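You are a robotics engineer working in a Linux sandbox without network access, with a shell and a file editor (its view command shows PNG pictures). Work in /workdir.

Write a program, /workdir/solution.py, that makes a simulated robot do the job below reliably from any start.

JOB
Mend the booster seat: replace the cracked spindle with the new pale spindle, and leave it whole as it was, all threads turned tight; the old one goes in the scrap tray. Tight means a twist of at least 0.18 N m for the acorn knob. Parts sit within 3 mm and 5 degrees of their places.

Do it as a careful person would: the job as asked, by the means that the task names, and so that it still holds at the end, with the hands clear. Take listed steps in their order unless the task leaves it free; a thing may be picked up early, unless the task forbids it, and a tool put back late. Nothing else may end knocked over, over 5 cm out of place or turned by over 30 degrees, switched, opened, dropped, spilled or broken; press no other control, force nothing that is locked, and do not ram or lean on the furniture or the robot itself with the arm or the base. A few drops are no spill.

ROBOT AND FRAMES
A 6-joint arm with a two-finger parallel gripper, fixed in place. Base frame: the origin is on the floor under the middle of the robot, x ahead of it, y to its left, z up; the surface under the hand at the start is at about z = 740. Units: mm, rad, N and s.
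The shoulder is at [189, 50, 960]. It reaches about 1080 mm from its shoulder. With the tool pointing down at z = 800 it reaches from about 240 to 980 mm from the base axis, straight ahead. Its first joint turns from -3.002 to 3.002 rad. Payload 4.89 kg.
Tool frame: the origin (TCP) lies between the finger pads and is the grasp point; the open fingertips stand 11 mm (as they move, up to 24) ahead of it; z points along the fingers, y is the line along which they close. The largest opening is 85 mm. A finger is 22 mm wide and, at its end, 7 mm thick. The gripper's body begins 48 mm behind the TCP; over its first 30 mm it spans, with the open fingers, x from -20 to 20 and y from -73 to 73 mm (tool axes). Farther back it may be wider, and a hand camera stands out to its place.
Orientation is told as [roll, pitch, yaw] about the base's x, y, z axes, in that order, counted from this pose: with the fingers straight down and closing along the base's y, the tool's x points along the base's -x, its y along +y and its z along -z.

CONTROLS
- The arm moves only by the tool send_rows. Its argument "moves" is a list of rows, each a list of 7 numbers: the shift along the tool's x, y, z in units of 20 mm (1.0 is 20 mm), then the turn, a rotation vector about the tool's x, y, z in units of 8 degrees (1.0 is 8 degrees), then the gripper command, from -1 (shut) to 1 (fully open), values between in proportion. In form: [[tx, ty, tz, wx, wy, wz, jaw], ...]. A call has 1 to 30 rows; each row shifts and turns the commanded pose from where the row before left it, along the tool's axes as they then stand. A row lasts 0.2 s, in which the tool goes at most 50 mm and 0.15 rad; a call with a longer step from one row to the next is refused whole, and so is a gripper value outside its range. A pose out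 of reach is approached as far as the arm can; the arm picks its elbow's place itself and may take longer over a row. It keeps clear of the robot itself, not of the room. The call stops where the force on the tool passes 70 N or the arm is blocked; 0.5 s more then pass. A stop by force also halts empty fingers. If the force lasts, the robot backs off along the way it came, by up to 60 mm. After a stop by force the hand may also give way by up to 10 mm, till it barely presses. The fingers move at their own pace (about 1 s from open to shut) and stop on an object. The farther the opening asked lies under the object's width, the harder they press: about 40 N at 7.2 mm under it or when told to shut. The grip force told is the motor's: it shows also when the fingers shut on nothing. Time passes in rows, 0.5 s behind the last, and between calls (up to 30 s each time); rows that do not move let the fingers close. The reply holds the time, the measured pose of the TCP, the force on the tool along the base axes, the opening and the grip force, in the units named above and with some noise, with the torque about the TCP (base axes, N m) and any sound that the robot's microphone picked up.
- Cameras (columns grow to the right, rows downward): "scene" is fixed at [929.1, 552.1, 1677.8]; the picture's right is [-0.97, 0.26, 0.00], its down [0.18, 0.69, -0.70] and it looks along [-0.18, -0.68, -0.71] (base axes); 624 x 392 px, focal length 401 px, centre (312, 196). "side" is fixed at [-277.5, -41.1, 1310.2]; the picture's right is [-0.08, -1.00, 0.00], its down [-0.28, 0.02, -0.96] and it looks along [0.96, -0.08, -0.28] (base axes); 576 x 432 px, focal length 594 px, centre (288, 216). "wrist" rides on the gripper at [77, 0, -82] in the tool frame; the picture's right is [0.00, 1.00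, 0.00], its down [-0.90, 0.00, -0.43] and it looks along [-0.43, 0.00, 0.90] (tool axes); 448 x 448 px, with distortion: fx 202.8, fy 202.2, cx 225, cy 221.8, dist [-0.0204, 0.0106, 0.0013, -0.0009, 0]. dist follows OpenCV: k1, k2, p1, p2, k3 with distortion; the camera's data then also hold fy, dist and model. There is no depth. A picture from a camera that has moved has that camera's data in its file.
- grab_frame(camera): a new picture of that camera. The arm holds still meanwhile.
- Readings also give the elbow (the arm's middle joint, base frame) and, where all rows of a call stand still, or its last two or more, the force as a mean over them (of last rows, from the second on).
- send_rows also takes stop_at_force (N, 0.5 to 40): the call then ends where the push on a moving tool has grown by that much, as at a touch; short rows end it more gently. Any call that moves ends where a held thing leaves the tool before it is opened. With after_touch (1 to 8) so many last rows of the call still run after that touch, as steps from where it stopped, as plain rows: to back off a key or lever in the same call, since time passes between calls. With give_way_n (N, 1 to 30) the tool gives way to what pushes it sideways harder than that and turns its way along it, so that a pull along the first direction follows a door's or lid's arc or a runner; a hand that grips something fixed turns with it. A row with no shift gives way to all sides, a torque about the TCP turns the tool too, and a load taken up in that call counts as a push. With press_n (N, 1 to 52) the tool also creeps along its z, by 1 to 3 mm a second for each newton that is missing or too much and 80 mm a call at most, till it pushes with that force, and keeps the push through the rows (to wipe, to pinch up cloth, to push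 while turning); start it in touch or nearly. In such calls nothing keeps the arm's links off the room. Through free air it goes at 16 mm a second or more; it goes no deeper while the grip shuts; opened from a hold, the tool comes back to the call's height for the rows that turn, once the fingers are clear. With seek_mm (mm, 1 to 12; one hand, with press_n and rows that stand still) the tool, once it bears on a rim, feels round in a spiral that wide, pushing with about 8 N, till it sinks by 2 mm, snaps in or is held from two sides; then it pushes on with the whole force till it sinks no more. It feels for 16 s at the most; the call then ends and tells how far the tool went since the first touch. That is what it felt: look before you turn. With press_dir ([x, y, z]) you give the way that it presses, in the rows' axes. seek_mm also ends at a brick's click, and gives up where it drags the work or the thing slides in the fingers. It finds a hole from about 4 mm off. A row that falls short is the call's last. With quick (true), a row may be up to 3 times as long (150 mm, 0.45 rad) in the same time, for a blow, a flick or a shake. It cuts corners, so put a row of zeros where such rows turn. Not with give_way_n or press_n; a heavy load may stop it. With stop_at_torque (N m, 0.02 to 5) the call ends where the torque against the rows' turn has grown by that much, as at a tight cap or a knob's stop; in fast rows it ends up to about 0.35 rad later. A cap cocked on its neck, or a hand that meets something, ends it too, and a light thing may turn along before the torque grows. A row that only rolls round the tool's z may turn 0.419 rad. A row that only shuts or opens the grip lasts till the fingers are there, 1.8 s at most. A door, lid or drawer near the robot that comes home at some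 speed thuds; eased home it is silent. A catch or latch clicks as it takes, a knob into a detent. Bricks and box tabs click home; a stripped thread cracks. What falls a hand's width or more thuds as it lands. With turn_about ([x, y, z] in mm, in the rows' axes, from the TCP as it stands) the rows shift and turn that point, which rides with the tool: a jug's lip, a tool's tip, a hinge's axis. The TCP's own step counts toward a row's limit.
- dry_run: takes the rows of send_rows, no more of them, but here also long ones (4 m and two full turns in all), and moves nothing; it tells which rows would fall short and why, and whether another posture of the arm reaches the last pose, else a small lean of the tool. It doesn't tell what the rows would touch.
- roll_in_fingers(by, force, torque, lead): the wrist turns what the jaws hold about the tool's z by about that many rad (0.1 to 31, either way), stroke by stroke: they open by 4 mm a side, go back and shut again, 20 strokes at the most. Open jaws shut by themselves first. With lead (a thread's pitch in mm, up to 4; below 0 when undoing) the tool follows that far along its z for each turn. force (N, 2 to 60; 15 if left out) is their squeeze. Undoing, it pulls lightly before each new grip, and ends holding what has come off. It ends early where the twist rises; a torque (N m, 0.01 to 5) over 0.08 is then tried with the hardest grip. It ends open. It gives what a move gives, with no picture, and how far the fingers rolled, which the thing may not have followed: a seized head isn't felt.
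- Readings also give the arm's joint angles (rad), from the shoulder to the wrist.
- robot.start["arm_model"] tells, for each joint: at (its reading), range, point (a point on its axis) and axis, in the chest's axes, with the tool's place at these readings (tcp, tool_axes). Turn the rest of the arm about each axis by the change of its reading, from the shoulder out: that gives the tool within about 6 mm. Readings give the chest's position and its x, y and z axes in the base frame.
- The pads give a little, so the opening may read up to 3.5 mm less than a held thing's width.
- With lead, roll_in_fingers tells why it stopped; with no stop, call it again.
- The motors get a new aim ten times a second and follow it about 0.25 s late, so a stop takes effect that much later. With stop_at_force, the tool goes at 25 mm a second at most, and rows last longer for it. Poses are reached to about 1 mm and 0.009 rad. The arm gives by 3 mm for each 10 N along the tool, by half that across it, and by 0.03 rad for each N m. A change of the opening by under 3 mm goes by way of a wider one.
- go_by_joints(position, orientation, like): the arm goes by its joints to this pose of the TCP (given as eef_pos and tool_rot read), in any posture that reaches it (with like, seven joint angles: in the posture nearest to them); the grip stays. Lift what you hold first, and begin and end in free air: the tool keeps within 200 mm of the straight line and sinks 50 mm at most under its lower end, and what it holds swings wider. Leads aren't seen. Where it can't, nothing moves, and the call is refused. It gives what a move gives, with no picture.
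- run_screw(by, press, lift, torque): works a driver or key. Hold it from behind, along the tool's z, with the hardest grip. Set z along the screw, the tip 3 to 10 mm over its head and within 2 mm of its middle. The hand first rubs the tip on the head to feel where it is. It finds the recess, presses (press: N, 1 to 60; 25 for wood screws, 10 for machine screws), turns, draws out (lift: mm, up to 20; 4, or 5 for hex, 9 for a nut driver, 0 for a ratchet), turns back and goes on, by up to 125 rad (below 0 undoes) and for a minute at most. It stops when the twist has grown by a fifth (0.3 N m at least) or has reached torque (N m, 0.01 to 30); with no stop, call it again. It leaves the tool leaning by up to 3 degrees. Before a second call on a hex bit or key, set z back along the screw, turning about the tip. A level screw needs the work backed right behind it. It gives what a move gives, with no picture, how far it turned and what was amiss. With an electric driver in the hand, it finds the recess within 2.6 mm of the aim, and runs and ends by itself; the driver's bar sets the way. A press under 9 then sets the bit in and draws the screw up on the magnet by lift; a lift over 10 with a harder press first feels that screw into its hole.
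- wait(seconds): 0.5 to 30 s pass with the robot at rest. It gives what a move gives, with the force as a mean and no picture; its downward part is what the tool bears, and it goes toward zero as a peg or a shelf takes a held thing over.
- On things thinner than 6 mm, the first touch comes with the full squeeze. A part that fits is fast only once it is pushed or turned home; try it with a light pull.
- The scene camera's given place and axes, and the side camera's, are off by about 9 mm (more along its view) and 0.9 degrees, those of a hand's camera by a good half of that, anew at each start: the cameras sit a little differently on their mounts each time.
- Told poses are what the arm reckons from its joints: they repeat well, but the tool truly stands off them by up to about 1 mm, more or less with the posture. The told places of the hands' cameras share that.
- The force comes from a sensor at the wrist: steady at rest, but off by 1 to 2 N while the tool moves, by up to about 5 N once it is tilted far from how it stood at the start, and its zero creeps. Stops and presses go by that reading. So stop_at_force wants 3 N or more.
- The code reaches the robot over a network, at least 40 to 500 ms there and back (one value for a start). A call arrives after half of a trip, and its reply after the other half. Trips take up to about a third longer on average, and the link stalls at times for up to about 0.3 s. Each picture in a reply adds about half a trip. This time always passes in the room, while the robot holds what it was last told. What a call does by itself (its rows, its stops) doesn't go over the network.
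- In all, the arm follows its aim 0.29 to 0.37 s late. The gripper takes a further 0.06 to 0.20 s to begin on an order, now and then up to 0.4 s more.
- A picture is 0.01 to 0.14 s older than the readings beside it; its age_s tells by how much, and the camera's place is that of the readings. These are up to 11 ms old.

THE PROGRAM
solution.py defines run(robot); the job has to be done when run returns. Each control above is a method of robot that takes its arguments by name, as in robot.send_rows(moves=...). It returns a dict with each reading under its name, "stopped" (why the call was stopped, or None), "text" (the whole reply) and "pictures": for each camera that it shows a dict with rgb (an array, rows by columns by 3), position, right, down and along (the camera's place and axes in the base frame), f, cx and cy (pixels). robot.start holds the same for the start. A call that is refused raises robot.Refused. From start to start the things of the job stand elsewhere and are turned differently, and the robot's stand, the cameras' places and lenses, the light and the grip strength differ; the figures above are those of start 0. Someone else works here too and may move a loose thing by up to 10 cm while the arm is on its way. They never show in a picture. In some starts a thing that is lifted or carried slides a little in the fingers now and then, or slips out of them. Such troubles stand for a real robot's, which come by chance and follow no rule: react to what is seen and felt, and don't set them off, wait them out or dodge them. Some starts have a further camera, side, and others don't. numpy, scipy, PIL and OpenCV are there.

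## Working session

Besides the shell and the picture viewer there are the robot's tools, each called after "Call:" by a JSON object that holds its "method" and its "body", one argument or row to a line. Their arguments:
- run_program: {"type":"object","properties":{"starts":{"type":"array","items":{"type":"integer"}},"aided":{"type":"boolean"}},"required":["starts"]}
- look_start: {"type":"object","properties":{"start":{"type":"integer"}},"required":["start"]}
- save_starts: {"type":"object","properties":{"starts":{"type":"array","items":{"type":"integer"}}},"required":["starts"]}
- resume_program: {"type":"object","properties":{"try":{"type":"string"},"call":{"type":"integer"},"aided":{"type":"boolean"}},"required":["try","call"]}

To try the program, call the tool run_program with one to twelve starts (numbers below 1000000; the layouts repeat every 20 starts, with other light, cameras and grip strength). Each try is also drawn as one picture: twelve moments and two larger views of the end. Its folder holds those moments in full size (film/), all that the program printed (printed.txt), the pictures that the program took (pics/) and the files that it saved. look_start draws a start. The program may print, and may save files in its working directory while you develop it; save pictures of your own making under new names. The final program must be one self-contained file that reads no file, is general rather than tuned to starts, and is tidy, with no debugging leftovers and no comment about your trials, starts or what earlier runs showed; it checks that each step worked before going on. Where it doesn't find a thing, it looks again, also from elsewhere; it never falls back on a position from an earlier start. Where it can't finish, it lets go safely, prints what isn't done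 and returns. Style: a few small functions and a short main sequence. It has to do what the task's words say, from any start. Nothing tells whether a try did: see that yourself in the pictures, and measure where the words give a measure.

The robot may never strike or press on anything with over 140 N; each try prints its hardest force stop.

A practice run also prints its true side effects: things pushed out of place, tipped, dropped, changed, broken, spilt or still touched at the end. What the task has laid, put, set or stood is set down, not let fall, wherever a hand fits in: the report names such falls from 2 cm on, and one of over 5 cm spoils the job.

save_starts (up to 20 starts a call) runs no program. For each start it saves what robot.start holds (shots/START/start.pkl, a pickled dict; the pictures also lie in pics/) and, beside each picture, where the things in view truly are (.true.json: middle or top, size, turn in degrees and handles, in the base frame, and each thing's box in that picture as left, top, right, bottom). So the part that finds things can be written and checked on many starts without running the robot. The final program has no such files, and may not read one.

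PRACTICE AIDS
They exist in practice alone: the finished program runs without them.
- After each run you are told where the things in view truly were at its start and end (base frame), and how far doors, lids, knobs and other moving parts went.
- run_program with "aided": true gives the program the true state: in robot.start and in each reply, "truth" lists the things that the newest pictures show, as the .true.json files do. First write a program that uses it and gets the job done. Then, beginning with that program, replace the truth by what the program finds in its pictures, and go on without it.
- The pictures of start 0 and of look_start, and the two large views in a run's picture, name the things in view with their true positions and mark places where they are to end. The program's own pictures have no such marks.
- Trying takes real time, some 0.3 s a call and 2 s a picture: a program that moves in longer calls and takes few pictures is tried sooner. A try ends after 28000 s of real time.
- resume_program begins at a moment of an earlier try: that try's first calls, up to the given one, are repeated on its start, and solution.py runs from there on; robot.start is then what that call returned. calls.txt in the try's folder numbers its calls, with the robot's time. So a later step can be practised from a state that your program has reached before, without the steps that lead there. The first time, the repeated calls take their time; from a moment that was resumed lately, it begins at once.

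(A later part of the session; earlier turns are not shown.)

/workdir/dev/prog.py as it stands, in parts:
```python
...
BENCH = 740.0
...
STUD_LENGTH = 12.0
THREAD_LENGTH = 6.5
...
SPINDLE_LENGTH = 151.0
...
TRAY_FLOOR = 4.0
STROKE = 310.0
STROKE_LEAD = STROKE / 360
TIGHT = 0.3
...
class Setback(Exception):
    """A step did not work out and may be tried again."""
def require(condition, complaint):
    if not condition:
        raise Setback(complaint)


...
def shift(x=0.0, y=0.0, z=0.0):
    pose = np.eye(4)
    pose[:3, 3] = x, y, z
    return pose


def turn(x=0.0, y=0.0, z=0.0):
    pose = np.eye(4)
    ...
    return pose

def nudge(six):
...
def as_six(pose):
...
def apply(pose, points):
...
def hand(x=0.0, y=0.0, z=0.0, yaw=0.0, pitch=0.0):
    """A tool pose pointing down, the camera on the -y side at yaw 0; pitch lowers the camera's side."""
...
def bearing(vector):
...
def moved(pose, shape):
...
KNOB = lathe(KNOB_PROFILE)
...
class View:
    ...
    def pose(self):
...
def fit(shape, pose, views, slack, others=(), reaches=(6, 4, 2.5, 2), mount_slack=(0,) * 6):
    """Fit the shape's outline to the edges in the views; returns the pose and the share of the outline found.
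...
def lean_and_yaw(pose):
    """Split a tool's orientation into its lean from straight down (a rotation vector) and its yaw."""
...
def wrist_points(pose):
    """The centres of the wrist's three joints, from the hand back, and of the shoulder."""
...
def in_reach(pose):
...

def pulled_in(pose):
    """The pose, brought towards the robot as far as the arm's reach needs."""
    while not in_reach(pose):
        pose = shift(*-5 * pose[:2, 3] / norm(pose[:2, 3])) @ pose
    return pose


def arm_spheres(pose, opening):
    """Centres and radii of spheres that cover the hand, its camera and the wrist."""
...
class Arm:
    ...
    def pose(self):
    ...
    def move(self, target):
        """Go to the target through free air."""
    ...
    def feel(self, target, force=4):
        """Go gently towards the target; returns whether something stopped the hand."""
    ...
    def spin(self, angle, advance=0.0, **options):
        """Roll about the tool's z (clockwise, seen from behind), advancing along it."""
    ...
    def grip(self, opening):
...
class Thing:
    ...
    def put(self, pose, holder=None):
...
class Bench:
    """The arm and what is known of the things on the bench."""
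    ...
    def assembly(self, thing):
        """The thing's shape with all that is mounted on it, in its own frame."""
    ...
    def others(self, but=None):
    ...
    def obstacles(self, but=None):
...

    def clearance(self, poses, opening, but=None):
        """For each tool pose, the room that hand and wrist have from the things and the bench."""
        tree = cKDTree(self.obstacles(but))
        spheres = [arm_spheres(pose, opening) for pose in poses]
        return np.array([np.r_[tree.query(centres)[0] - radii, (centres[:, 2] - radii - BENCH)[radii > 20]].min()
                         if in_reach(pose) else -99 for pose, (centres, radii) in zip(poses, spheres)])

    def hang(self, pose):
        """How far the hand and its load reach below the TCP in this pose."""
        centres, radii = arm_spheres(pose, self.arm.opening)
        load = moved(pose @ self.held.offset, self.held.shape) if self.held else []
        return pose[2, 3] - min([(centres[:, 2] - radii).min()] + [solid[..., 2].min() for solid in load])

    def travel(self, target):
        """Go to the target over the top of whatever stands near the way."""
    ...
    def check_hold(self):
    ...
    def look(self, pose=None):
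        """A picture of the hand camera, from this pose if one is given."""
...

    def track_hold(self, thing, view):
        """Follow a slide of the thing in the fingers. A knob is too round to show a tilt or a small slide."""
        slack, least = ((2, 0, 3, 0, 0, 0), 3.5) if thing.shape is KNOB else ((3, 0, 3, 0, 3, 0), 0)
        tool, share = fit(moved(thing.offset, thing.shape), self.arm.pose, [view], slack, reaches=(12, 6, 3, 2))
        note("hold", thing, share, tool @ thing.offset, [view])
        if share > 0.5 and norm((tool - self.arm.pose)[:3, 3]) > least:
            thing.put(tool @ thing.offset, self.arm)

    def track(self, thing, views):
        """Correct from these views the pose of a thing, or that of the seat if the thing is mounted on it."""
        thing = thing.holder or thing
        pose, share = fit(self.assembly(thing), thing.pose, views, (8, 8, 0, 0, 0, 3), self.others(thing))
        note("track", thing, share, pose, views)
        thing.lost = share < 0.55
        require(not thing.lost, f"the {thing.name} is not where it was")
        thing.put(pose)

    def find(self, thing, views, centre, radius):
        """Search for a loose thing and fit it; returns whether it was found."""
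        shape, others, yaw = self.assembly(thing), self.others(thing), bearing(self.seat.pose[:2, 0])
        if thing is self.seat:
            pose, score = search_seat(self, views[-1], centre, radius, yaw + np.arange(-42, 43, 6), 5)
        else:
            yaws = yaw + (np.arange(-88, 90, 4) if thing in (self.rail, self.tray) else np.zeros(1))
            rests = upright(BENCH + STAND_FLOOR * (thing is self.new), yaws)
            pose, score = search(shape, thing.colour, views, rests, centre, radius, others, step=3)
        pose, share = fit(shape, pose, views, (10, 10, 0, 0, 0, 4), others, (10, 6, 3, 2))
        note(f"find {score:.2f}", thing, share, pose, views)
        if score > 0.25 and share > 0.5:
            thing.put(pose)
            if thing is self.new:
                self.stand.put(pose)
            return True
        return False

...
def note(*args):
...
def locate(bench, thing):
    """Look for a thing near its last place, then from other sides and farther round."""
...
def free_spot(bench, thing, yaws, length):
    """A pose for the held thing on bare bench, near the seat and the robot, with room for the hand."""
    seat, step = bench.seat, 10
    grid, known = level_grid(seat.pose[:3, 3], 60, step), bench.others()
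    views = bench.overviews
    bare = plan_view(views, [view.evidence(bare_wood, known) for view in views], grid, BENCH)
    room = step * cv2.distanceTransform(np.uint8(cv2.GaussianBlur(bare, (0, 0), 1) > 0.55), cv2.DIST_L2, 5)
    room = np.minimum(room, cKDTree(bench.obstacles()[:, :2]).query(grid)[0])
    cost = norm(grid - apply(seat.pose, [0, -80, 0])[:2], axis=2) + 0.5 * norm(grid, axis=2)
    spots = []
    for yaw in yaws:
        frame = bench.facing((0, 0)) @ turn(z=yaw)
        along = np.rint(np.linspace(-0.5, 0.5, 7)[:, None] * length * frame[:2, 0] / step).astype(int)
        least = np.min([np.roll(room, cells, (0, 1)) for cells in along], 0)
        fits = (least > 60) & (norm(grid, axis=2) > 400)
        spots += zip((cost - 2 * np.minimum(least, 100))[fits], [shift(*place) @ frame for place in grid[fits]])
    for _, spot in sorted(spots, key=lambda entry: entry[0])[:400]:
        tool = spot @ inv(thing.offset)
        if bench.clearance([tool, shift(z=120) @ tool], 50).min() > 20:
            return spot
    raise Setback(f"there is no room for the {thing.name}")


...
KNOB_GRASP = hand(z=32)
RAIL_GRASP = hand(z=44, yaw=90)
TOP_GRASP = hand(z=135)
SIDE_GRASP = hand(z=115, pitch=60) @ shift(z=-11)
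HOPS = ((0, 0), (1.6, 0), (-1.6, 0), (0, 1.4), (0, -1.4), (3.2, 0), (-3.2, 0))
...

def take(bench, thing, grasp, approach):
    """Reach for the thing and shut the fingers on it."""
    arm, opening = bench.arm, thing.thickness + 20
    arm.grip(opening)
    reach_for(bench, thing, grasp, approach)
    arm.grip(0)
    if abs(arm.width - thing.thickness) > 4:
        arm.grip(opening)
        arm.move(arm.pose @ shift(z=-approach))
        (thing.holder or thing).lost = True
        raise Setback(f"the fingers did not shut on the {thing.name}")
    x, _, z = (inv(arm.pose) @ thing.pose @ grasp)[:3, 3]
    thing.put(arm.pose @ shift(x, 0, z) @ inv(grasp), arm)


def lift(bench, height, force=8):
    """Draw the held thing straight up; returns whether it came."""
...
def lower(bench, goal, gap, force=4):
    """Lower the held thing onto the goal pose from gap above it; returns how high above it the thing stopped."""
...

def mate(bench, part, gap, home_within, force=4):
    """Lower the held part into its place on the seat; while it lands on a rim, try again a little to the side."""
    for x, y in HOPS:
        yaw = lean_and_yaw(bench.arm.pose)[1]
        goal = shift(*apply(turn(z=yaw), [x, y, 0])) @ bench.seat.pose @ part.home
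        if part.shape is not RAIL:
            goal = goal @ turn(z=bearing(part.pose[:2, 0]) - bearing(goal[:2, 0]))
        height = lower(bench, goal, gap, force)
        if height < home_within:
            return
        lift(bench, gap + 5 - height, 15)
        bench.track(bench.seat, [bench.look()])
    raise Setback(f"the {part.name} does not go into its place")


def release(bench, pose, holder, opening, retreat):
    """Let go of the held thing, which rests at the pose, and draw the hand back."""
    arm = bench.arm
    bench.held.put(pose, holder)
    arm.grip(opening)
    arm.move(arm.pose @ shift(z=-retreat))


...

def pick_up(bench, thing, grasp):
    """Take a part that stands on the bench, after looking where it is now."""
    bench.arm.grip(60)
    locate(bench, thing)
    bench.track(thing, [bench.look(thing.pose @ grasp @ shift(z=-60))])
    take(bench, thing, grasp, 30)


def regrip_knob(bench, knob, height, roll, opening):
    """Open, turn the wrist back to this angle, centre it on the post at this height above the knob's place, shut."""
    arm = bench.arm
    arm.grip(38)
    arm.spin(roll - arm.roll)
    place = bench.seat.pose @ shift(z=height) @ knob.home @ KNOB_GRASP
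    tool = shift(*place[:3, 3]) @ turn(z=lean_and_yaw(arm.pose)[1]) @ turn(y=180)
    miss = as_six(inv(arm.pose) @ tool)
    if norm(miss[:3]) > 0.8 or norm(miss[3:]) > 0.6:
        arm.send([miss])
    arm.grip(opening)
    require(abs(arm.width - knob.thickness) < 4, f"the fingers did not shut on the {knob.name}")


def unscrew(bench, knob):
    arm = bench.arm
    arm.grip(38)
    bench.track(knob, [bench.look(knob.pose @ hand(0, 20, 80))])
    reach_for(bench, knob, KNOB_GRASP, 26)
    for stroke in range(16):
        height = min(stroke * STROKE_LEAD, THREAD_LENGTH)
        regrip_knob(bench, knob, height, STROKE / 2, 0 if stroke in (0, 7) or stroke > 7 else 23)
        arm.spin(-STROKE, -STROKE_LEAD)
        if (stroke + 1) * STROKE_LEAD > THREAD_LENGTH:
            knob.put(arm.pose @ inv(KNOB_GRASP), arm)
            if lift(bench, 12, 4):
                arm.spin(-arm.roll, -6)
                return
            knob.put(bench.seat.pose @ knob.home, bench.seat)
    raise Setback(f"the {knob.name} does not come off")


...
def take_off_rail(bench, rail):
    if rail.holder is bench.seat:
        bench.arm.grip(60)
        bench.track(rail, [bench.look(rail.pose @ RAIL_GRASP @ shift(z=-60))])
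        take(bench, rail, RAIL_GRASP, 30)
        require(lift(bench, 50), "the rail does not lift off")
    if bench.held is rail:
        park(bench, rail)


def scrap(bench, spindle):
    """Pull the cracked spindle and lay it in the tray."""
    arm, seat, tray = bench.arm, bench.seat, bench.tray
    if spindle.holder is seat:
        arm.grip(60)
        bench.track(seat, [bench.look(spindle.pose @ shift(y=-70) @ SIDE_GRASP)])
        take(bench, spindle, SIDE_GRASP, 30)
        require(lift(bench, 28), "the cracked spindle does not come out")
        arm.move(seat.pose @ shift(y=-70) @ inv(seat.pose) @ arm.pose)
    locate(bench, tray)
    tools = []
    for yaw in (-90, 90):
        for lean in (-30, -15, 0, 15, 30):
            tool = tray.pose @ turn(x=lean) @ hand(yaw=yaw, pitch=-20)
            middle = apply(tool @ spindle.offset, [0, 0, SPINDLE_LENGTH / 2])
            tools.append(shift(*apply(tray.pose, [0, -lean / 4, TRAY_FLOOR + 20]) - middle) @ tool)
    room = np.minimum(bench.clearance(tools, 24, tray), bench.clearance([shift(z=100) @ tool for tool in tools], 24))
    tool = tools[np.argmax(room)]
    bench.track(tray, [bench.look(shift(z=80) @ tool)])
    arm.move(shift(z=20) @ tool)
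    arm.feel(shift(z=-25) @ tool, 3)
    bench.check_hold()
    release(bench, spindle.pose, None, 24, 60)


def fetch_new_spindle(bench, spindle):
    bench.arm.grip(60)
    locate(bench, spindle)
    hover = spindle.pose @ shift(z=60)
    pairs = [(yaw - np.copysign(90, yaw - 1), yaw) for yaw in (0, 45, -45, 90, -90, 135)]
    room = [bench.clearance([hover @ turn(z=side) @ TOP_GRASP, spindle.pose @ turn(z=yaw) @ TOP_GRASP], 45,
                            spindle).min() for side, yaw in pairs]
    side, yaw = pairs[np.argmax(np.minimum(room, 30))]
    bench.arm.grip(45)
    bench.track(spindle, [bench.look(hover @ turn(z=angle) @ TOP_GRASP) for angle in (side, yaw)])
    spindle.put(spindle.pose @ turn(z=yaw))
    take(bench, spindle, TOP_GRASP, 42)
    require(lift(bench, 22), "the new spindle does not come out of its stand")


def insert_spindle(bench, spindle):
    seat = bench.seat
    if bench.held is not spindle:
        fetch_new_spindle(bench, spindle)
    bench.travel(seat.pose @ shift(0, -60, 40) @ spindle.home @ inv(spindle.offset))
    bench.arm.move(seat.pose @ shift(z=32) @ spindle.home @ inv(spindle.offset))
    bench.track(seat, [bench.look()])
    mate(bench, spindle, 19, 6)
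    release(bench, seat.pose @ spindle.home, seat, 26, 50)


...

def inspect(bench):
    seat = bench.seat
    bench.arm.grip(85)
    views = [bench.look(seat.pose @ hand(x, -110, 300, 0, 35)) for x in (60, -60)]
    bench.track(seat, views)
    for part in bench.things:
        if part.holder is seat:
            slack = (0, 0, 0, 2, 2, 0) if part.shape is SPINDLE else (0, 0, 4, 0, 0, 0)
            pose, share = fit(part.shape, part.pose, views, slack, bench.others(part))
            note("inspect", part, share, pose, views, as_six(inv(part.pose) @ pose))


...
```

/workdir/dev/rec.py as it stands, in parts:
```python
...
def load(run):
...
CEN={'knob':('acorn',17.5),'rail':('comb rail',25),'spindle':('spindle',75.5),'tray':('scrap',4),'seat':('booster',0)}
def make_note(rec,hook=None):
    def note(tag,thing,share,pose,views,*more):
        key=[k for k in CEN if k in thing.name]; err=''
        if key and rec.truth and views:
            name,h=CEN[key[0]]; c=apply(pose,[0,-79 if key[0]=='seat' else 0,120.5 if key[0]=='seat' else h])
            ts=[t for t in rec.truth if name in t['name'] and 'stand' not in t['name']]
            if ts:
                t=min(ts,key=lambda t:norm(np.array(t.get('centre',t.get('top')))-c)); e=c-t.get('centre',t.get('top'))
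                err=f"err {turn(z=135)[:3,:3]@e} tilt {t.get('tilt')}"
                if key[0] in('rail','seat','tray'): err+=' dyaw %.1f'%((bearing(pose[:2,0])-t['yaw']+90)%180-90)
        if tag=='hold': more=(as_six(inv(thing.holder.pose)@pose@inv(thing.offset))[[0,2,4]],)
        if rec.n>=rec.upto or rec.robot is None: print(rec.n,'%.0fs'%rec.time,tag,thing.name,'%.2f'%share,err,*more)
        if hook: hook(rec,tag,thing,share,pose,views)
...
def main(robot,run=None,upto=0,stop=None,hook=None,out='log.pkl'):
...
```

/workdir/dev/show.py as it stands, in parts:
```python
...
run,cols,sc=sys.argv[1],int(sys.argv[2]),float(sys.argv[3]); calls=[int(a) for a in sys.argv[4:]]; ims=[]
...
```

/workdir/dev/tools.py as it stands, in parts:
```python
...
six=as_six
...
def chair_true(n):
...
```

```bash
cd /workdir; cat runs/020_start1/printed.txt | head -22 | cut -c1-150; echo; cat runs/020_start2/printed.txt | head -28 | cut -c1-150; python3 - <<'E'
import sys; sys.path.insert(0,'dev')
import rec
L=rec.load('020_start1')
for i in list(range(260,268))+list(range(276,300)):
    n,k,r=L[i]
    print(i,n,{a:b for a,b in k.items() if a!='moves'},len(k.get('moves',[])),r.get('time_s'),r.get('eef_pos'),r.get('force'),r.get('width'),r.get('stopped'))
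E
```

```text
4 4s first seat 0.98 err [ 3.1 -0.6  0.5] tilt 0 dyaw -0.1
12 19s survey seat 0.91 err [-0.6 -0.4  0.4] tilt 0 dyaw -0.0
16 27s find 0.64 tray 0.84 err [-2.4 -1.4  0. ] tilt None dyaw 0.4
16 27s find 0.69 new spindle 0.89 err [-0.4 -2.   0.5] tilt 0
19 33s track seat 0.88 err [-0.7 -0.1  0.4] tilt 0 dyaw 0.1
64 130s hold right knob 1.00 err [-0.9 -2.5  2.2] tilt 0 [3. 1. 0.]
68 136s lowered right knob 3.20 
74 145s track seat 0.90 err [-0.5 -0.3  0.4] tilt 0 dyaw -0.0
118 242s hold left knob 0.89 err [ 0.  -2.3  1.9] tilt 1 [ 2.6 -1.9  0. ]
122 247s lowered left knob 0.60 
128 257s track seat 0.89 err [-0.2 -0.   0.4] tilt 0 dyaw 0.0
137 273s hold rail 0.92 err [-1.   0.3 -0.1] tilt 0 dyaw 0.1 [-0.7  0.3 -0.1]
141 279s lowered rail -0.32 
148 290s track seat 0.90 err [-0.4 -0.2  0.4] tilt 0 dyaw 0.2
159 308s hold cracked spindle 0.60 err [-0.1 -0.7  0.1] tilt 59 [ 1.2 -0.3 -1. ]
159 308s find 0.57 tray 0.51 err [0.3 1.1 0. ] tilt None dyaw -2.1
162 313s hold cracked spindle 0.44 err [ 0.1 -0.7 -0.3] tilt 79 [ 0.1 -0.4 -0.1]
162 313s track tray 0.86 err [-0.3 -0.2  0. ] tilt None dyaw -0.0
170 328s find 0.63 new spindle 0.95 err [-0.  -2.6  0.5] tilt 0
175 337s track new spindle 0.77 err [-0.   0.1  0.5] tilt 0
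186 355s hold new spindle 0.84 err [-0.  -1.3 -1. ] tilt 0 [-0.1  0.5  0.6]
186 355s track seat 0.81 err [-0.9 -0.3  0.4] tilt 0 dyaw 0.1

4 4s first seat 0.95 err [1.7 0.5 0.5] tilt 0 dyaw 0.0
12 22s survey seat 0.90 err [0.1 0.7 0.3] tilt 0 dyaw 0.1
16 31s find 0.74 tray 0.72 err [-2.5 -1.2  0. ] tilt None dyaw -0.2
16 31s find 0.43 new spindle 0.82 err [-1.  -0.4  0.5] tilt 0
19 37s track seat 0.86 err [ 0.2 -0.1  0.3] tilt 0 dyaw 0.2
65 146s hold right knob 0.94 err [-0.3 -1.8  1.3] tilt 1 [ 2.1 -2.3 -0. ]
69 153s lowered right knob -0.50 
75 163s track seat 0.90 err [-0.   0.3  0.3] tilt 0 dyaw -0.0
119 271s hold left knob 0.86 err [-0.5 -1.9  2.2] tilt 0 [ 2.5 -1.2 -0. ]
123 278s lowered left knob 0.30 
129 288s track seat 0.85 err [ 0.4 -0.1  0.3] tilt 0 dyaw 0.1
138 305s hold rail 0.61 err [-0.5  0.9  2. ] tilt 0 dyaw 0.2 [-1.3 -1.9  1.5]
142 312s lowered rail 1.69 
149 325s track seat 0.90 err [ 0.8 -1.4  0.3] tilt 0 dyaw 0.4
160 344s hold cracked spindle 0.59 err [-0.4  0.4  2. ] tilt 60 [-0.6 -1.1  0.8]
160 344s find 0.64 tray 0.63 err [-2.   0.7  0. ] tilt None dyaw 0.1
163 351s hold cracked spindle 0.68 err [ 0.8 -0.3 -0.6] tilt 82 [ 0.8  2.8 -0.4]
163 351s track tray 0.62 err [-1.7  0.8  0. ] tilt None dyaw -0.1
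171 367s find 0.41 new spindle 0.87 err [-0.6 -2.3  0.5] tilt 0
179 382s track new spindle 0.77 err [-0.   0.2  0.5] tilt 0
190 401s hold new spindle 0.73 err [ 0.4 -1.   0.3] tilt 1 [ 1.  -0.7 -0.2]
190 401s track seat 0.89 err [ 0.4 -0.6  0.3] tilt 0 dyaw 0.1
194 408s lowered new spindle 1.04 
201 419s find 0.87 rail 0.93 err [ 0.2 -0.1  0. ] tilt 0 dyaw 0.3
203 422s track rail 0.98 err [ 0.4 -0.5  0. ] tilt 0 dyaw 0.3
211 437s hold rail 0.48 err [-0.  -0.   0.4] tilt 1 dyaw -0.1 [-0.3 -0.8  0.9]
211 437s track seat 0.69 err [ 0.1 -0.1  0.3] tilt 0 dyaw -0.0
216 446s lowered rail 0.06 
260 send_rows {} 1 487.4 [724.1, -149.3, 1003.1] [-0.1, -0.2, 0.5] 38.4 None
261 send_rows {} 1 488.8 [723.8, -149.6, 1003.1] [0.1, 0.1, 0.8] 27.6 None
262 send_rows {'press_n': 3, 'stop_at_torque': 0.25} 14 492.9 [723.6, -149.6, 1002.3] [0.9, -0.1, 3.6] 27.6 None
263 send_rows {} 1 494.3 [723.6, -149.3, 1001.1] [0.2, -0.1, 0.1] 38.0 None
264 send_rows {} 7 496.6 [723.6, -149.2, 1001.3] [0.2, -0.1, 0.3] 38.0 None
265 send_rows {} 1 497.8 [723.6, -149.3, 1001.4] [0.1, -0.5, 0.2] 27.6 None
266 roll_in_fingers {'by': 15, 'force': 15, 'torque': 0.3, 'lead': 1} 0 535.7 [724.0, -149.4, 1001.2] [-0.1, -0.2, 0.6] 41.2 the twist at the wrist rose to the torque asked for
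267 roll_in_fingers {'by': 15, 'force': 15, 'torque': 0.3, 'lead': 1} 0 548.9 [724.1, -149.4, 1001.3] [-0.4, -0.1, 0.0] 41.2 the twist at the wrist rose to the torque asked for
276 send_rows {} 6 562.8 [368.1, -243.6, 832.6] [-0.2, -0.3, 0.6] 60.0 None
277 grab_frame {'camera': 'wrist'} 0 None None None None None
278 send_rows {} 1 564.4 [368.1, -243.6, 832.6] [-0.5, -0.7, 0.8] 48.0 None
279 send_rows {} 2 565.6 [368.5, -244.1, 804.8] [-0.3, -0.3, 0.6] 48.0 None
280 send_rows {} 2 566.9 [369.4, -244.0, 801.8] [0.0, -0.2, 0.1] 48.0 None
281 send_rows {'stop_at_force': 5} 1 568.9 [368.5, -244.1, 772.2] [0.5, 0.0, 0.5] 48.0 None
282 send_rows {} 1 570.7 [368.5, -244.1, 772.1] [0.0, -0.1, 0.2] 0.0 None
283 send_rows {} 1 572.5 [368.5, -244.1, 772.1] [0.0, 0.0, 0.5] 48.0 None
284 send_rows {} 2 573.7 [368.4, -243.7, 802.1] [0.0, -0.1, -0.5] 48.0 None
285 send_rows {} 1 575.1 [368.4, -243.7, 802.1] [-0.1, -0.2, -0.1] 60.0 None
286 send_rows {} 3 576.6 [368.7, -244.1, 851.8] [0.2, -0.1, 0.0] 60.0 None
287 send_rows {} 4 578.2 [387.9, -262.7, 960.4] [-0.2, 0.3, -0.5] 60.0 None
288 grab_frame {'camera': 'wrist'} 0 None None None None None
289 send_rows {} 3 579.9 [386.9, -263.4, 1025.2] [0.2, -0.1, -0.5] 60.0 None
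290 send_rows {} 3 581.3 [459.5, -267.6, 1024.7] [-0.4, 0.0, 0.6] 60.0 None
291 send_rows {} 6 583.3 [458.8, -269.4, 832.9] [0.0, -0.2, 0.9] 60.0 None
292 grab_frame {'camera': 'wrist'} 0 None None None None None
293 send_rows {} 1 584.8 [459.4, -268.6, 834.9] [1.8, 1.0, 5.2] 48.4 None
294 send_rows {} 2 586.7 [458.6, -269.4, 805.2] [-1.5, -1.3, 7.4] 52.8 None
295 send_rows {} 2 587.9 [458.9, -269.2, 804.0] [-3.6, -3.7, 13.1] 53.2 None
296 send_rows {'stop_at_force': 5} 1 589.0 [458.0, -269.9, 804.9] [-3.3, -4.0, 5.6] 52.0 stopped in row 1: the force on the tool changed by as much as was asked; the commanded pose now lies on the row's line, as far along as the tool got
297 send_rows {} 2 590.2 [458.8, -269.1, 804.3] [-7.3, -6.8, 10.9] 52.0 None
298 send_rows {} 1 592.8 [456.3, -271.0, 807.2] [-4.7, -3.5, 3.4] 62.4 None
299 send_rows {} 7 595.0 [463.1, -263.7, 1019.8] [0.2, -0.5, 0.0] 60.0 None
```

View /workdir/runs/020_start1/film.png

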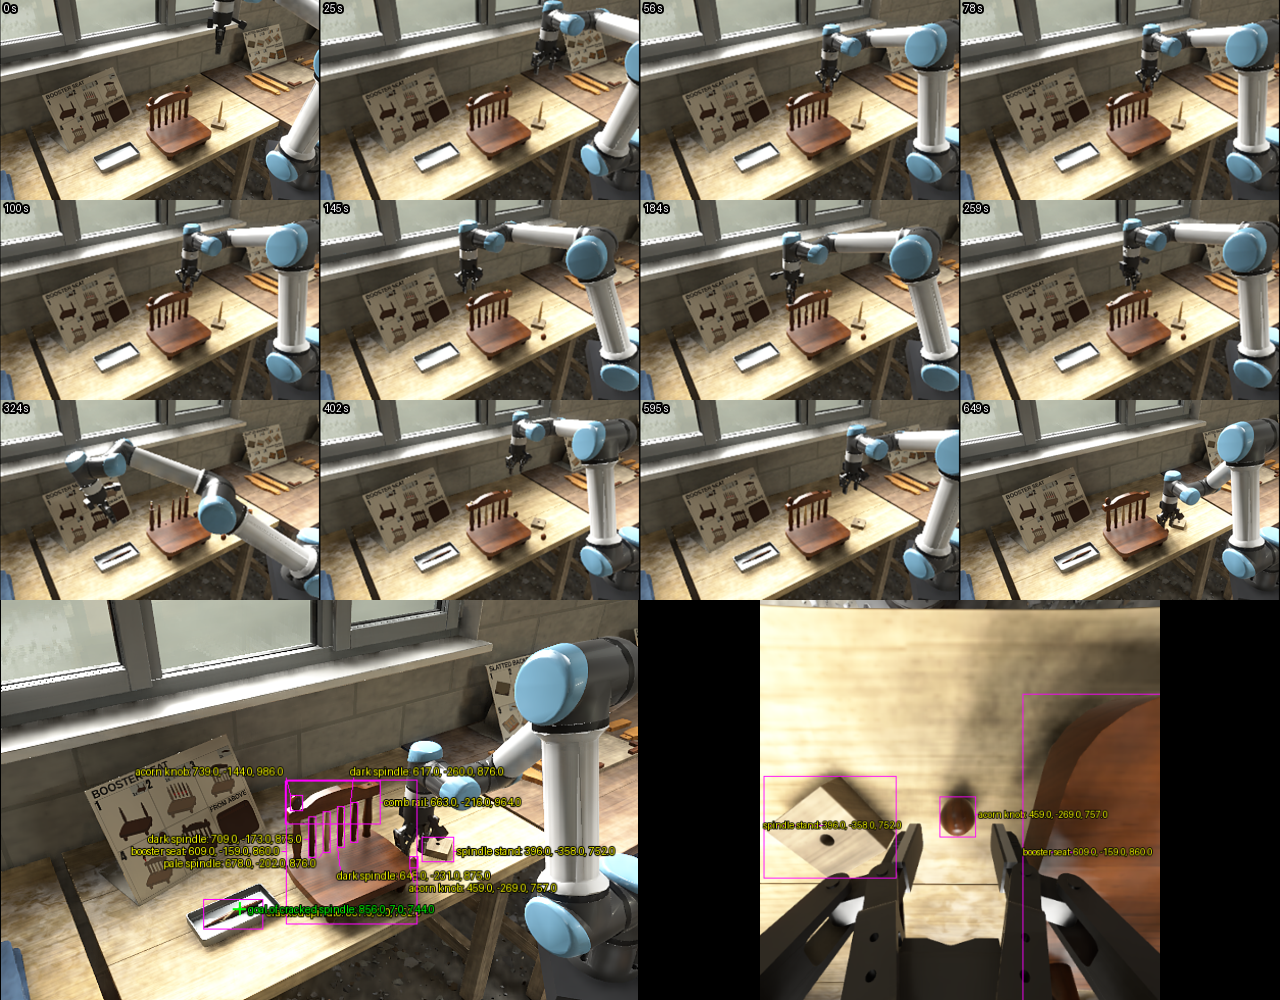

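```bash
cd /workdir/dev; python3 show.py 020_start2 4 1.05 138 160 163 211 235 190 >/dev/null; python3 - <<'E'
import rec,prog,io,contextlib
from tools import *
for run in('020_start1','020_start2'):
    B=[]; init=prog.Bench.__init__
    def keep(s,r): init(s,r); B.append(s)
    prog.Bench.__init__=keep; out=[]
    def hook(r,tag,thing,share,pose,views):
        if tag=='lowered' and r.n>180:
            b=B[-1]; out.append((r.n,thing.name,round(share,1),six(inv(b.seat.pose@thing.home)@pose)[:2],six(inv(chair_true(int(run[-1]))@thing.home)@pose)[:2],b.arm.reading['force'],b.arm.reading['ft_torque']))
    L=rec.load(run)
    with contextlib.redirect_stdout(io.StringIO()): rec.main(None,run,len(L)-1,302,hook,None)
    prog.Bench.__init__=init
    for o in out: print(*o)
E
```

```text
190 new spindle -0.3 [-0.55 -0.07] [-1.34 -0.64] [0.0, 0.5, 1.3] [-0.13, -0.07, 0.02]
212 rail 0.3 [-0.17  0.89] [-0.86 -0.21] [0.2, -0.1, 0.9] [0.01, -0.03, -0.01]
237 left knob 5.8 [0.02 0.42] [-0.84 -0.18] [-0.8, 0.2, 1.0] [-0.04, -0.1, -0.01]
194 new spindle 1.0 [-0.08  0.45] [-0.56  0.12] [0.2, -0.3, 0.3] [0.07, -0.07, 0.01]
216 rail 0.1 [0.29 0.  ] [-0.3   0.21] [-0.3, -0.3, -0.1] [0.14, -0.14, -0.04]
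239 left knob 11.1 [0.74 0.36] [0.44 0.68] [-0.5, -0.6, 0.0] [0.08, -0.08, 0.0]
245 left knob 6.0 [-0.12 -1.11] [-0.02  0.61] [0.2, -1.0, 0.3] [0.15, -0.04, 0.01]
301 right knob 8.6 [0.19 0.66] [0.37 0.95] [0.0, 0.8, -0.5] [-0.11, -0.03, 0.02]
```

View /workdir/v/m.png

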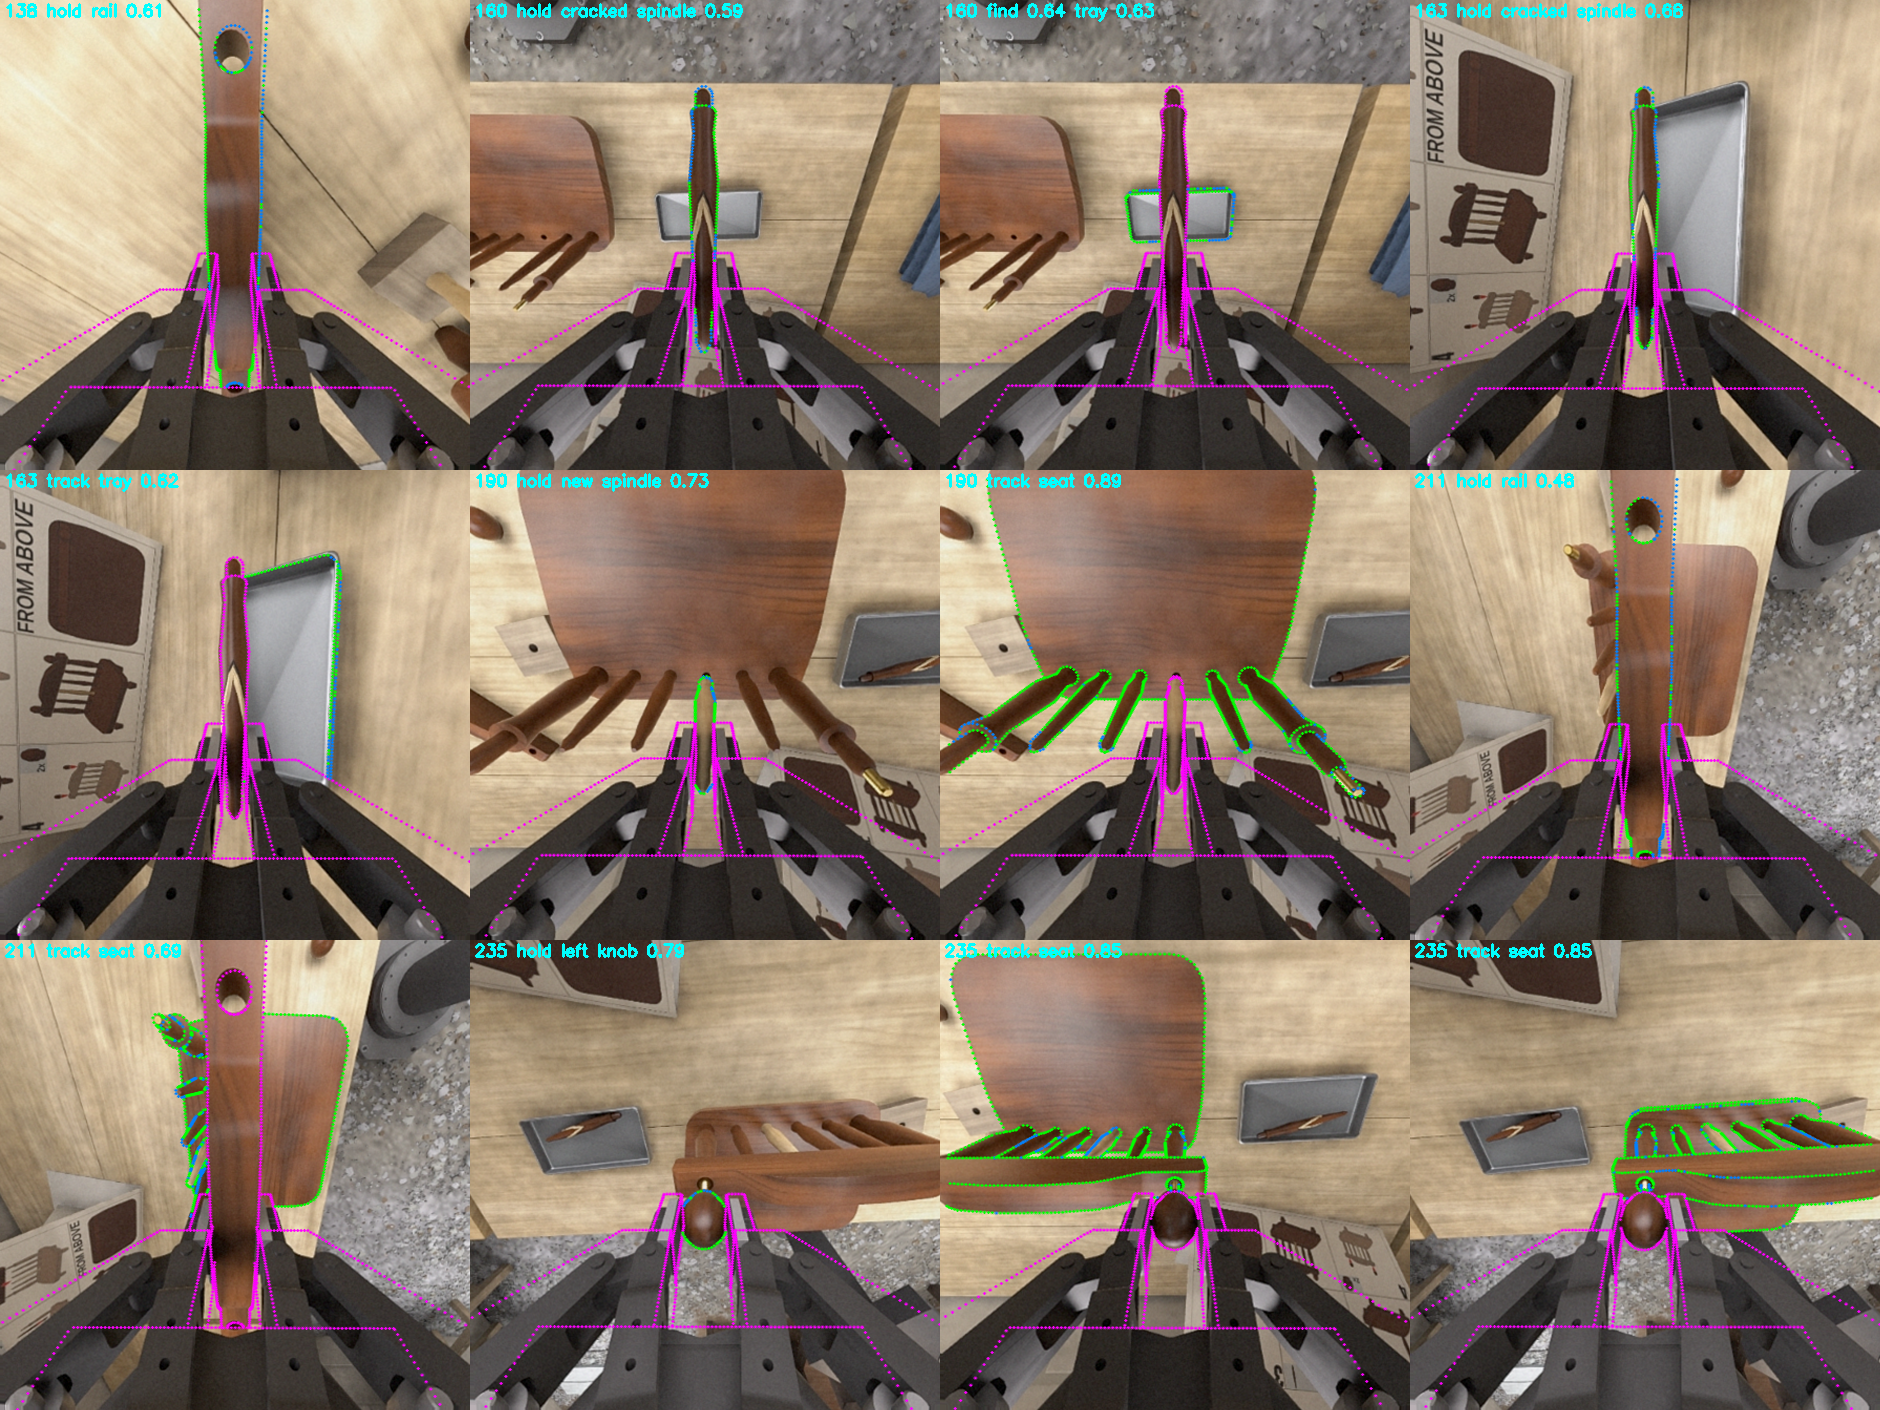

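```bash
cd /workdir/dev; cp prog.py prog_v2.py; python3 - <<'E'
s=open('prog.py').read()
def sub(start,end,new):
    global s
    i=s.index(start); j=s.index(end,i); s=s[:i]+new+s[j:]
sub("def pulled_in(pose):","def pulled_in(pose):",'''def wrist_roll(pose):
    """The last joint's angle in this pose."""
    centre, second, *_ = wrist_points(pose)
    x, y, _ = (second - centre) @ pose[:3, :3]
    return bearing((x, -y))


''')
sub("    def clearance(self","    def hang(",'''    def room(self, tools, opening, but=None):
        """For each tool pose, the room that hand and wrist have from things and bench, there and on the way in."""
        tree = cKDTree(self.obstacles(but))

        def gap(pose):
            centres, radii = arm_spheres(pose, opening)
            gaps = np.r_[tree.query(centres)[0] - radii, (centres[:, 2] - radii - BENCH)[radii > 20]]
            return gaps.min() if in_reach(pose) and abs(wrist_roll(pose)) < 168 else -99

        return np.array([min(gap(tool), gap(tool @ shift(z=-60)), gap(shift(z=40) @ tool @ shift(z=-60)))
                         for tool in tools])

    def roomiest(self, tools, opening, but=None):
        """The index of the first tool pose with ample room, else of the one with the most."""
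        room = np.minimum(self.room(tools, opening, but), 20)
        note("room", but, 0, None, [], room)
        require(room.max() > 0, "there is no room for the hand")
        return room.argmax()

''')
sub("    def track_hold(","    def find(",'''    def track_hold(self, thing, view):
        """Follow a slide of the thing along the fingers, or any slide or swing that fits clearly better."""
        shape, tool = moved(thing.offset, thing.shape), self.arm.pose
        (pose, share), (free, free_share) = (fit(shape, tool, [view], slack, reaches=(12, 6, 3, 2)) for slack in
                                             ((0, 0.5, 5, 0.4, 0, 0.4), (4, 0.5, 5, 0.4, 5, 0.4)))
        if free_share > share + 0.15:
            pose, share = free, free_share
        slid = tool @ nudge(as_six(inv(tool) @ pose) * [1, 0, 1, 0, 1, 0]) @ thing.offset
        note(f"hold {free_share:.2f}", thing, share, slid, [view])
        if share > 0.5:
            thing.put(slid, self.arm)

    def track(self, thing, views, still=0.0):
        """Correct the pose of a thing (of the seat, if it is mounted there), unless by less than still mm.

        Returns whether the thing was near its place; if not, it counts as lost.
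        """
        thing = thing.holder or thing
        pose, share = fit(self.assembly(thing), thing.pose, views, (8, 8, 0, 0, 0, 3), self.others(thing))
        note("track", thing, share, pose, views)
        thing.lost = share < 0.5
        if not thing.lost and norm(as_six(inv(thing.pose) @ pose)) > still:
            thing.put(pose)
        return not thing.lost

    def sight(self, thing, *tools):
        """Look at the thing from these tool poses, and correct its pose."""
        require(self.track(thing, [self.look(tool) for tool in tools]), f"the {thing.name} is not where it was")

''')
s=s.replace('''        tool = spot @ inv(thing.offset)
        if bench.clearance([tool, shift(z=120) @ tool], 50).min() > 20:
''','''        if bench.room([spot @ inv(thing.offset)], 50)[0] > 20:
''')
sub("HOPS = ","def take(",'''HOPS = ((0, 0), (1.3, 0), (-1.3, 0), (0, 1.3), (0, -1.3), (2.6, 0), (-2.6, 0))


def reach_for(bench, thing, grasp, approach):
    """Bring the open hand along its z to this pose on the thing, and see that the thing is still there."""
    arm, tool = bench.arm, thing.pose @ grasp
    arm.move(tool @ shift(z=-approach - 3))
    arm.move(tool @ shift(z=-approach))
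    met = arm.feel(tool, 5)
    if met or not bench.track(thing, [bench.look()], 3) or norm((thing.pose @ grasp - tool)[:3, 3]) > 2.5:
        arm.move(tool @ shift(z=-approach))
        raise Setback(f"the {thing.name} is not between the fingers")


''')
sub("def mate(","def release(",'''def mate(bench, part, gap, force=4):
    """Lower the held part into its place on the seat; while it lands on a rim, try again a little to the side.

    A knob is given its first turn at once, which lets it settle on its stud.
    """
    arm, seat = bench.arm, bench.seat
    rest = THREAD_LENGTH - STROKE_LEAD / 2 if part.shape is KNOB else 0
    for x, y in HOPS:
        goal = shift(*apply(turn(z=lean_and_yaw(arm.pose)[1]), [x, y, 0])) @ seat.pose @ part.home
        if part.shape is KNOB:
            goal = goal @ turn(z=bearing(part.pose[:2, 0]) - bearing(goal[:2, 0]))
        if lower(bench, goal, gap, force) > rest - 3 and part.shape is KNOB:
            arm.spin(STROKE, press_n=3)
        found = bench.track(seat, [bench.look()], 2)
        miss = apply(inv(seat.pose @ part.home) @ part.pose, [0, 0, 0])
        note("mate", part, 0, None, [], miss)
        if found and norm(miss[:2]) < 5 and abs(miss[2] - rest) < 3:
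            return
        lift(bench, gap + 5 - miss[2], 15)
        require(found, "the seat is not where it was")
        if part.shape is KNOB:
            arm.spin(-STROKE / 2 - arm.roll)
    raise Setback(f"the {part.name} does not go into its place")


''')
sub("def pick_up(","def regrip_knob(",'''def pick_up(bench, thing, grasp):
    """Take a part that stands on the bench, from the side that leaves the hand most room."""
    opening = thing.thickness + 20
    bench.arm.grip(60)
    locate(bench, thing)
    turns = [turn(z=yaw) for yaw in ((0, 180) if thing is bench.rail else (0, 45, -45, 90, -90, 135, -135, 180))]
    turned = turns[bench.roomiest([thing.pose @ turned @ grasp for turned in turns], opening, thing)]
    hovers = [thing.pose @ turned @ grasp @ shift(z=-60)]
    if thing is bench.new:
        sides = [hovers[0] @ turn(z=angle) for angle in (90, -90)]
        hovers.insert(0, sides[bench.roomiest(sides, opening, thing)])
    bench.arm.grip(opening)
    bench.sight(thing, *hovers)
    take(bench, thing, turned @ grasp, 42 if thing is bench.new else 30)
    if thing is not bench.rail:
        thing.put(thing.pose @ turned, bench.arm)


''')
s=s.replace('''    arm.grip(opening)
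    reach_for(bench, thing, grasp, approach)''','''    if arm.opening != opening:
        arm.grip(opening)
    reach_for(bench, thing, grasp, approach)''')
s=s.replace("bench.track(knob, [bench.look(knob.pose @ hand(0, 20, 80))])","bench.sight(knob, knob.pose @ hand(0, 20, 80))")
s=s.replace("bench.track(rail, [bench.look(rail.pose @ RAIL_GRASP @ shift(z=-60))])","bench.sight(rail, rail.pose @ RAIL_GRASP @ shift(z=-60))")
s=s.replace("bench.track(seat, [bench.look(spindle.pose @ shift(y=-70) @ SIDE_GRASP)])","bench.sight(spindle, spindle.pose @ shift(y=-70) @ SIDE_GRASP)")
sub("    tools = []\n    for yaw in (-90, 90):","def inspect(",'''    tools = []
    for lean in (0, 15, -15, 30, -30):
        for yaw in (90, -90):
            tool = tray.pose @ turn(x=lean) @ hand(yaw=yaw, pitch=-20)
            middle = apply(tool @ spindle.offset, [0, 0, SPINDLE_LENGTH / 2])
            tools.append(shift(*apply(tray.pose, [0, -lean / 4, TRAY_FLOOR + 20]) - middle) @ tool)
    tool = inv(tray.pose) @ tools[bench.roomiest(tools, 24, tray)]
    bench.sight(tray, tray.pose @ shift(z=60) @ tool)
    arm.move(tray.pose @ shift(z=20) @ tool)
    arm.feel(tray.pose @ shift(z=-25) @ tool, 3)
    bench.sight(tray, None)
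    bench.check_hold()
    release(bench, spindle.pose, None, 24, 60)


def insert_spindle(bench, spindle):
    seat = bench.seat
    if bench.held is not spindle:
        pick_up(bench, spindle, TOP_GRASP)
        require(lift(bench, 22), "the new spindle does not come out of its stand")
    bench.travel(seat.pose @ shift(0, -60, 40) @ spindle.home @ inv(spindle.offset))
    bench.arm.move(seat.pose @ shift(z=32) @ spindle.home @ inv(spindle.offset))
    bench.sight(seat, None)
    mate(bench, spindle, 18)
    release(bench, seat.pose @ spindle.home, seat, 26, 50)


def put_on_rail(bench, rail):
    seat = bench.seat
    if bench.held is not rail:
        pick_up(bench, rail, RAIL_GRASP)
    bench.sight(seat, seat.pose @ shift(0, -45, 66) @ rail.home @ inv(rail.offset))
    bench.arm.move(seat.pose @ shift(z=58) @ rail.home @ inv(rail.offset))
    mate(bench, rail, 46, 5)
    release(bench, seat.pose @ rail.home, seat, 45, 50)


def screw_on(bench, knob):
    arm, seat = bench.arm, bench.seat
    if bench.held is not knob:
        pick_up(bench, knob, KNOB_GRASP)
    views = [bench.look(seat.pose @ shift(z=28) @ knob.home @ inv(knob.offset))]
    arm.spin(-STROKE / 2 - arm.roll)
    require(bench.track(seat, views + [bench.look()]), "the seat is not where it was")
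    mate(bench, knob, STUD_LENGTH + 3.5, 3)
    knob.put(seat.pose @ knob.home, seat)
    for stroke in range(1, 6):
        regrip_knob(bench, knob, THREAD_LENGTH - stroke * STROKE_LEAD, -STROKE / 2, 23)
        if arm.spin(STROKE, press_n=3, stop_at_torque=0.25):
            break
    regrip_knob(bench, knob, 0, 0, 23)
    for _ in range(4):
        arm.reading = bench.robot.roll_in_fingers(by=15, force=15, torque=TIGHT, lead=1)
        if arm.reading["stopped"] and arm.reading["fingers rolled"] < 0.2:
            break
    arm.opening = 42
    arm.move(arm.pose @ shift(z=-30))


''')
open('prog.py','w').write(s)
r=open('rec.py').read()
r=r.replace("key=[k for k in CEN if k in thing.name]; err=''","nm=thing.name if thing else ''; key=[k for k in CEN if k in nm]; err=''").replace("tag,thing.name,'%.2f'%share","tag,nm,'%.2f'%share").replace("if tag=='hold':","if tag.startswith('hold'):")
open('rec.py','w').write(r)
E
python3 - <<'E'
import rec,numpy as np
from tools import *
L=rec.load('020_start2')
for i in (3,5,7,9,11,13,21,25,30,150,160,162,166,230,234):
    r=L[i][2]
    if 'joint angles' in r: print(i,round(np.degrees(r['joint angles'][-1])),round(wrist_roll(tool(r))),end='; ')
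E
```

```text
3 14 13; 5 107 107; 7 16 16; 9 -78 -78; 11 -136 -136; 13 -3 -3; 21 6 6; 25 155 155; 30 155 155; 150 13 13; 162 -43 -43; 166 -43 -43; 230 -17 -17; 234 -155 -155; 
```

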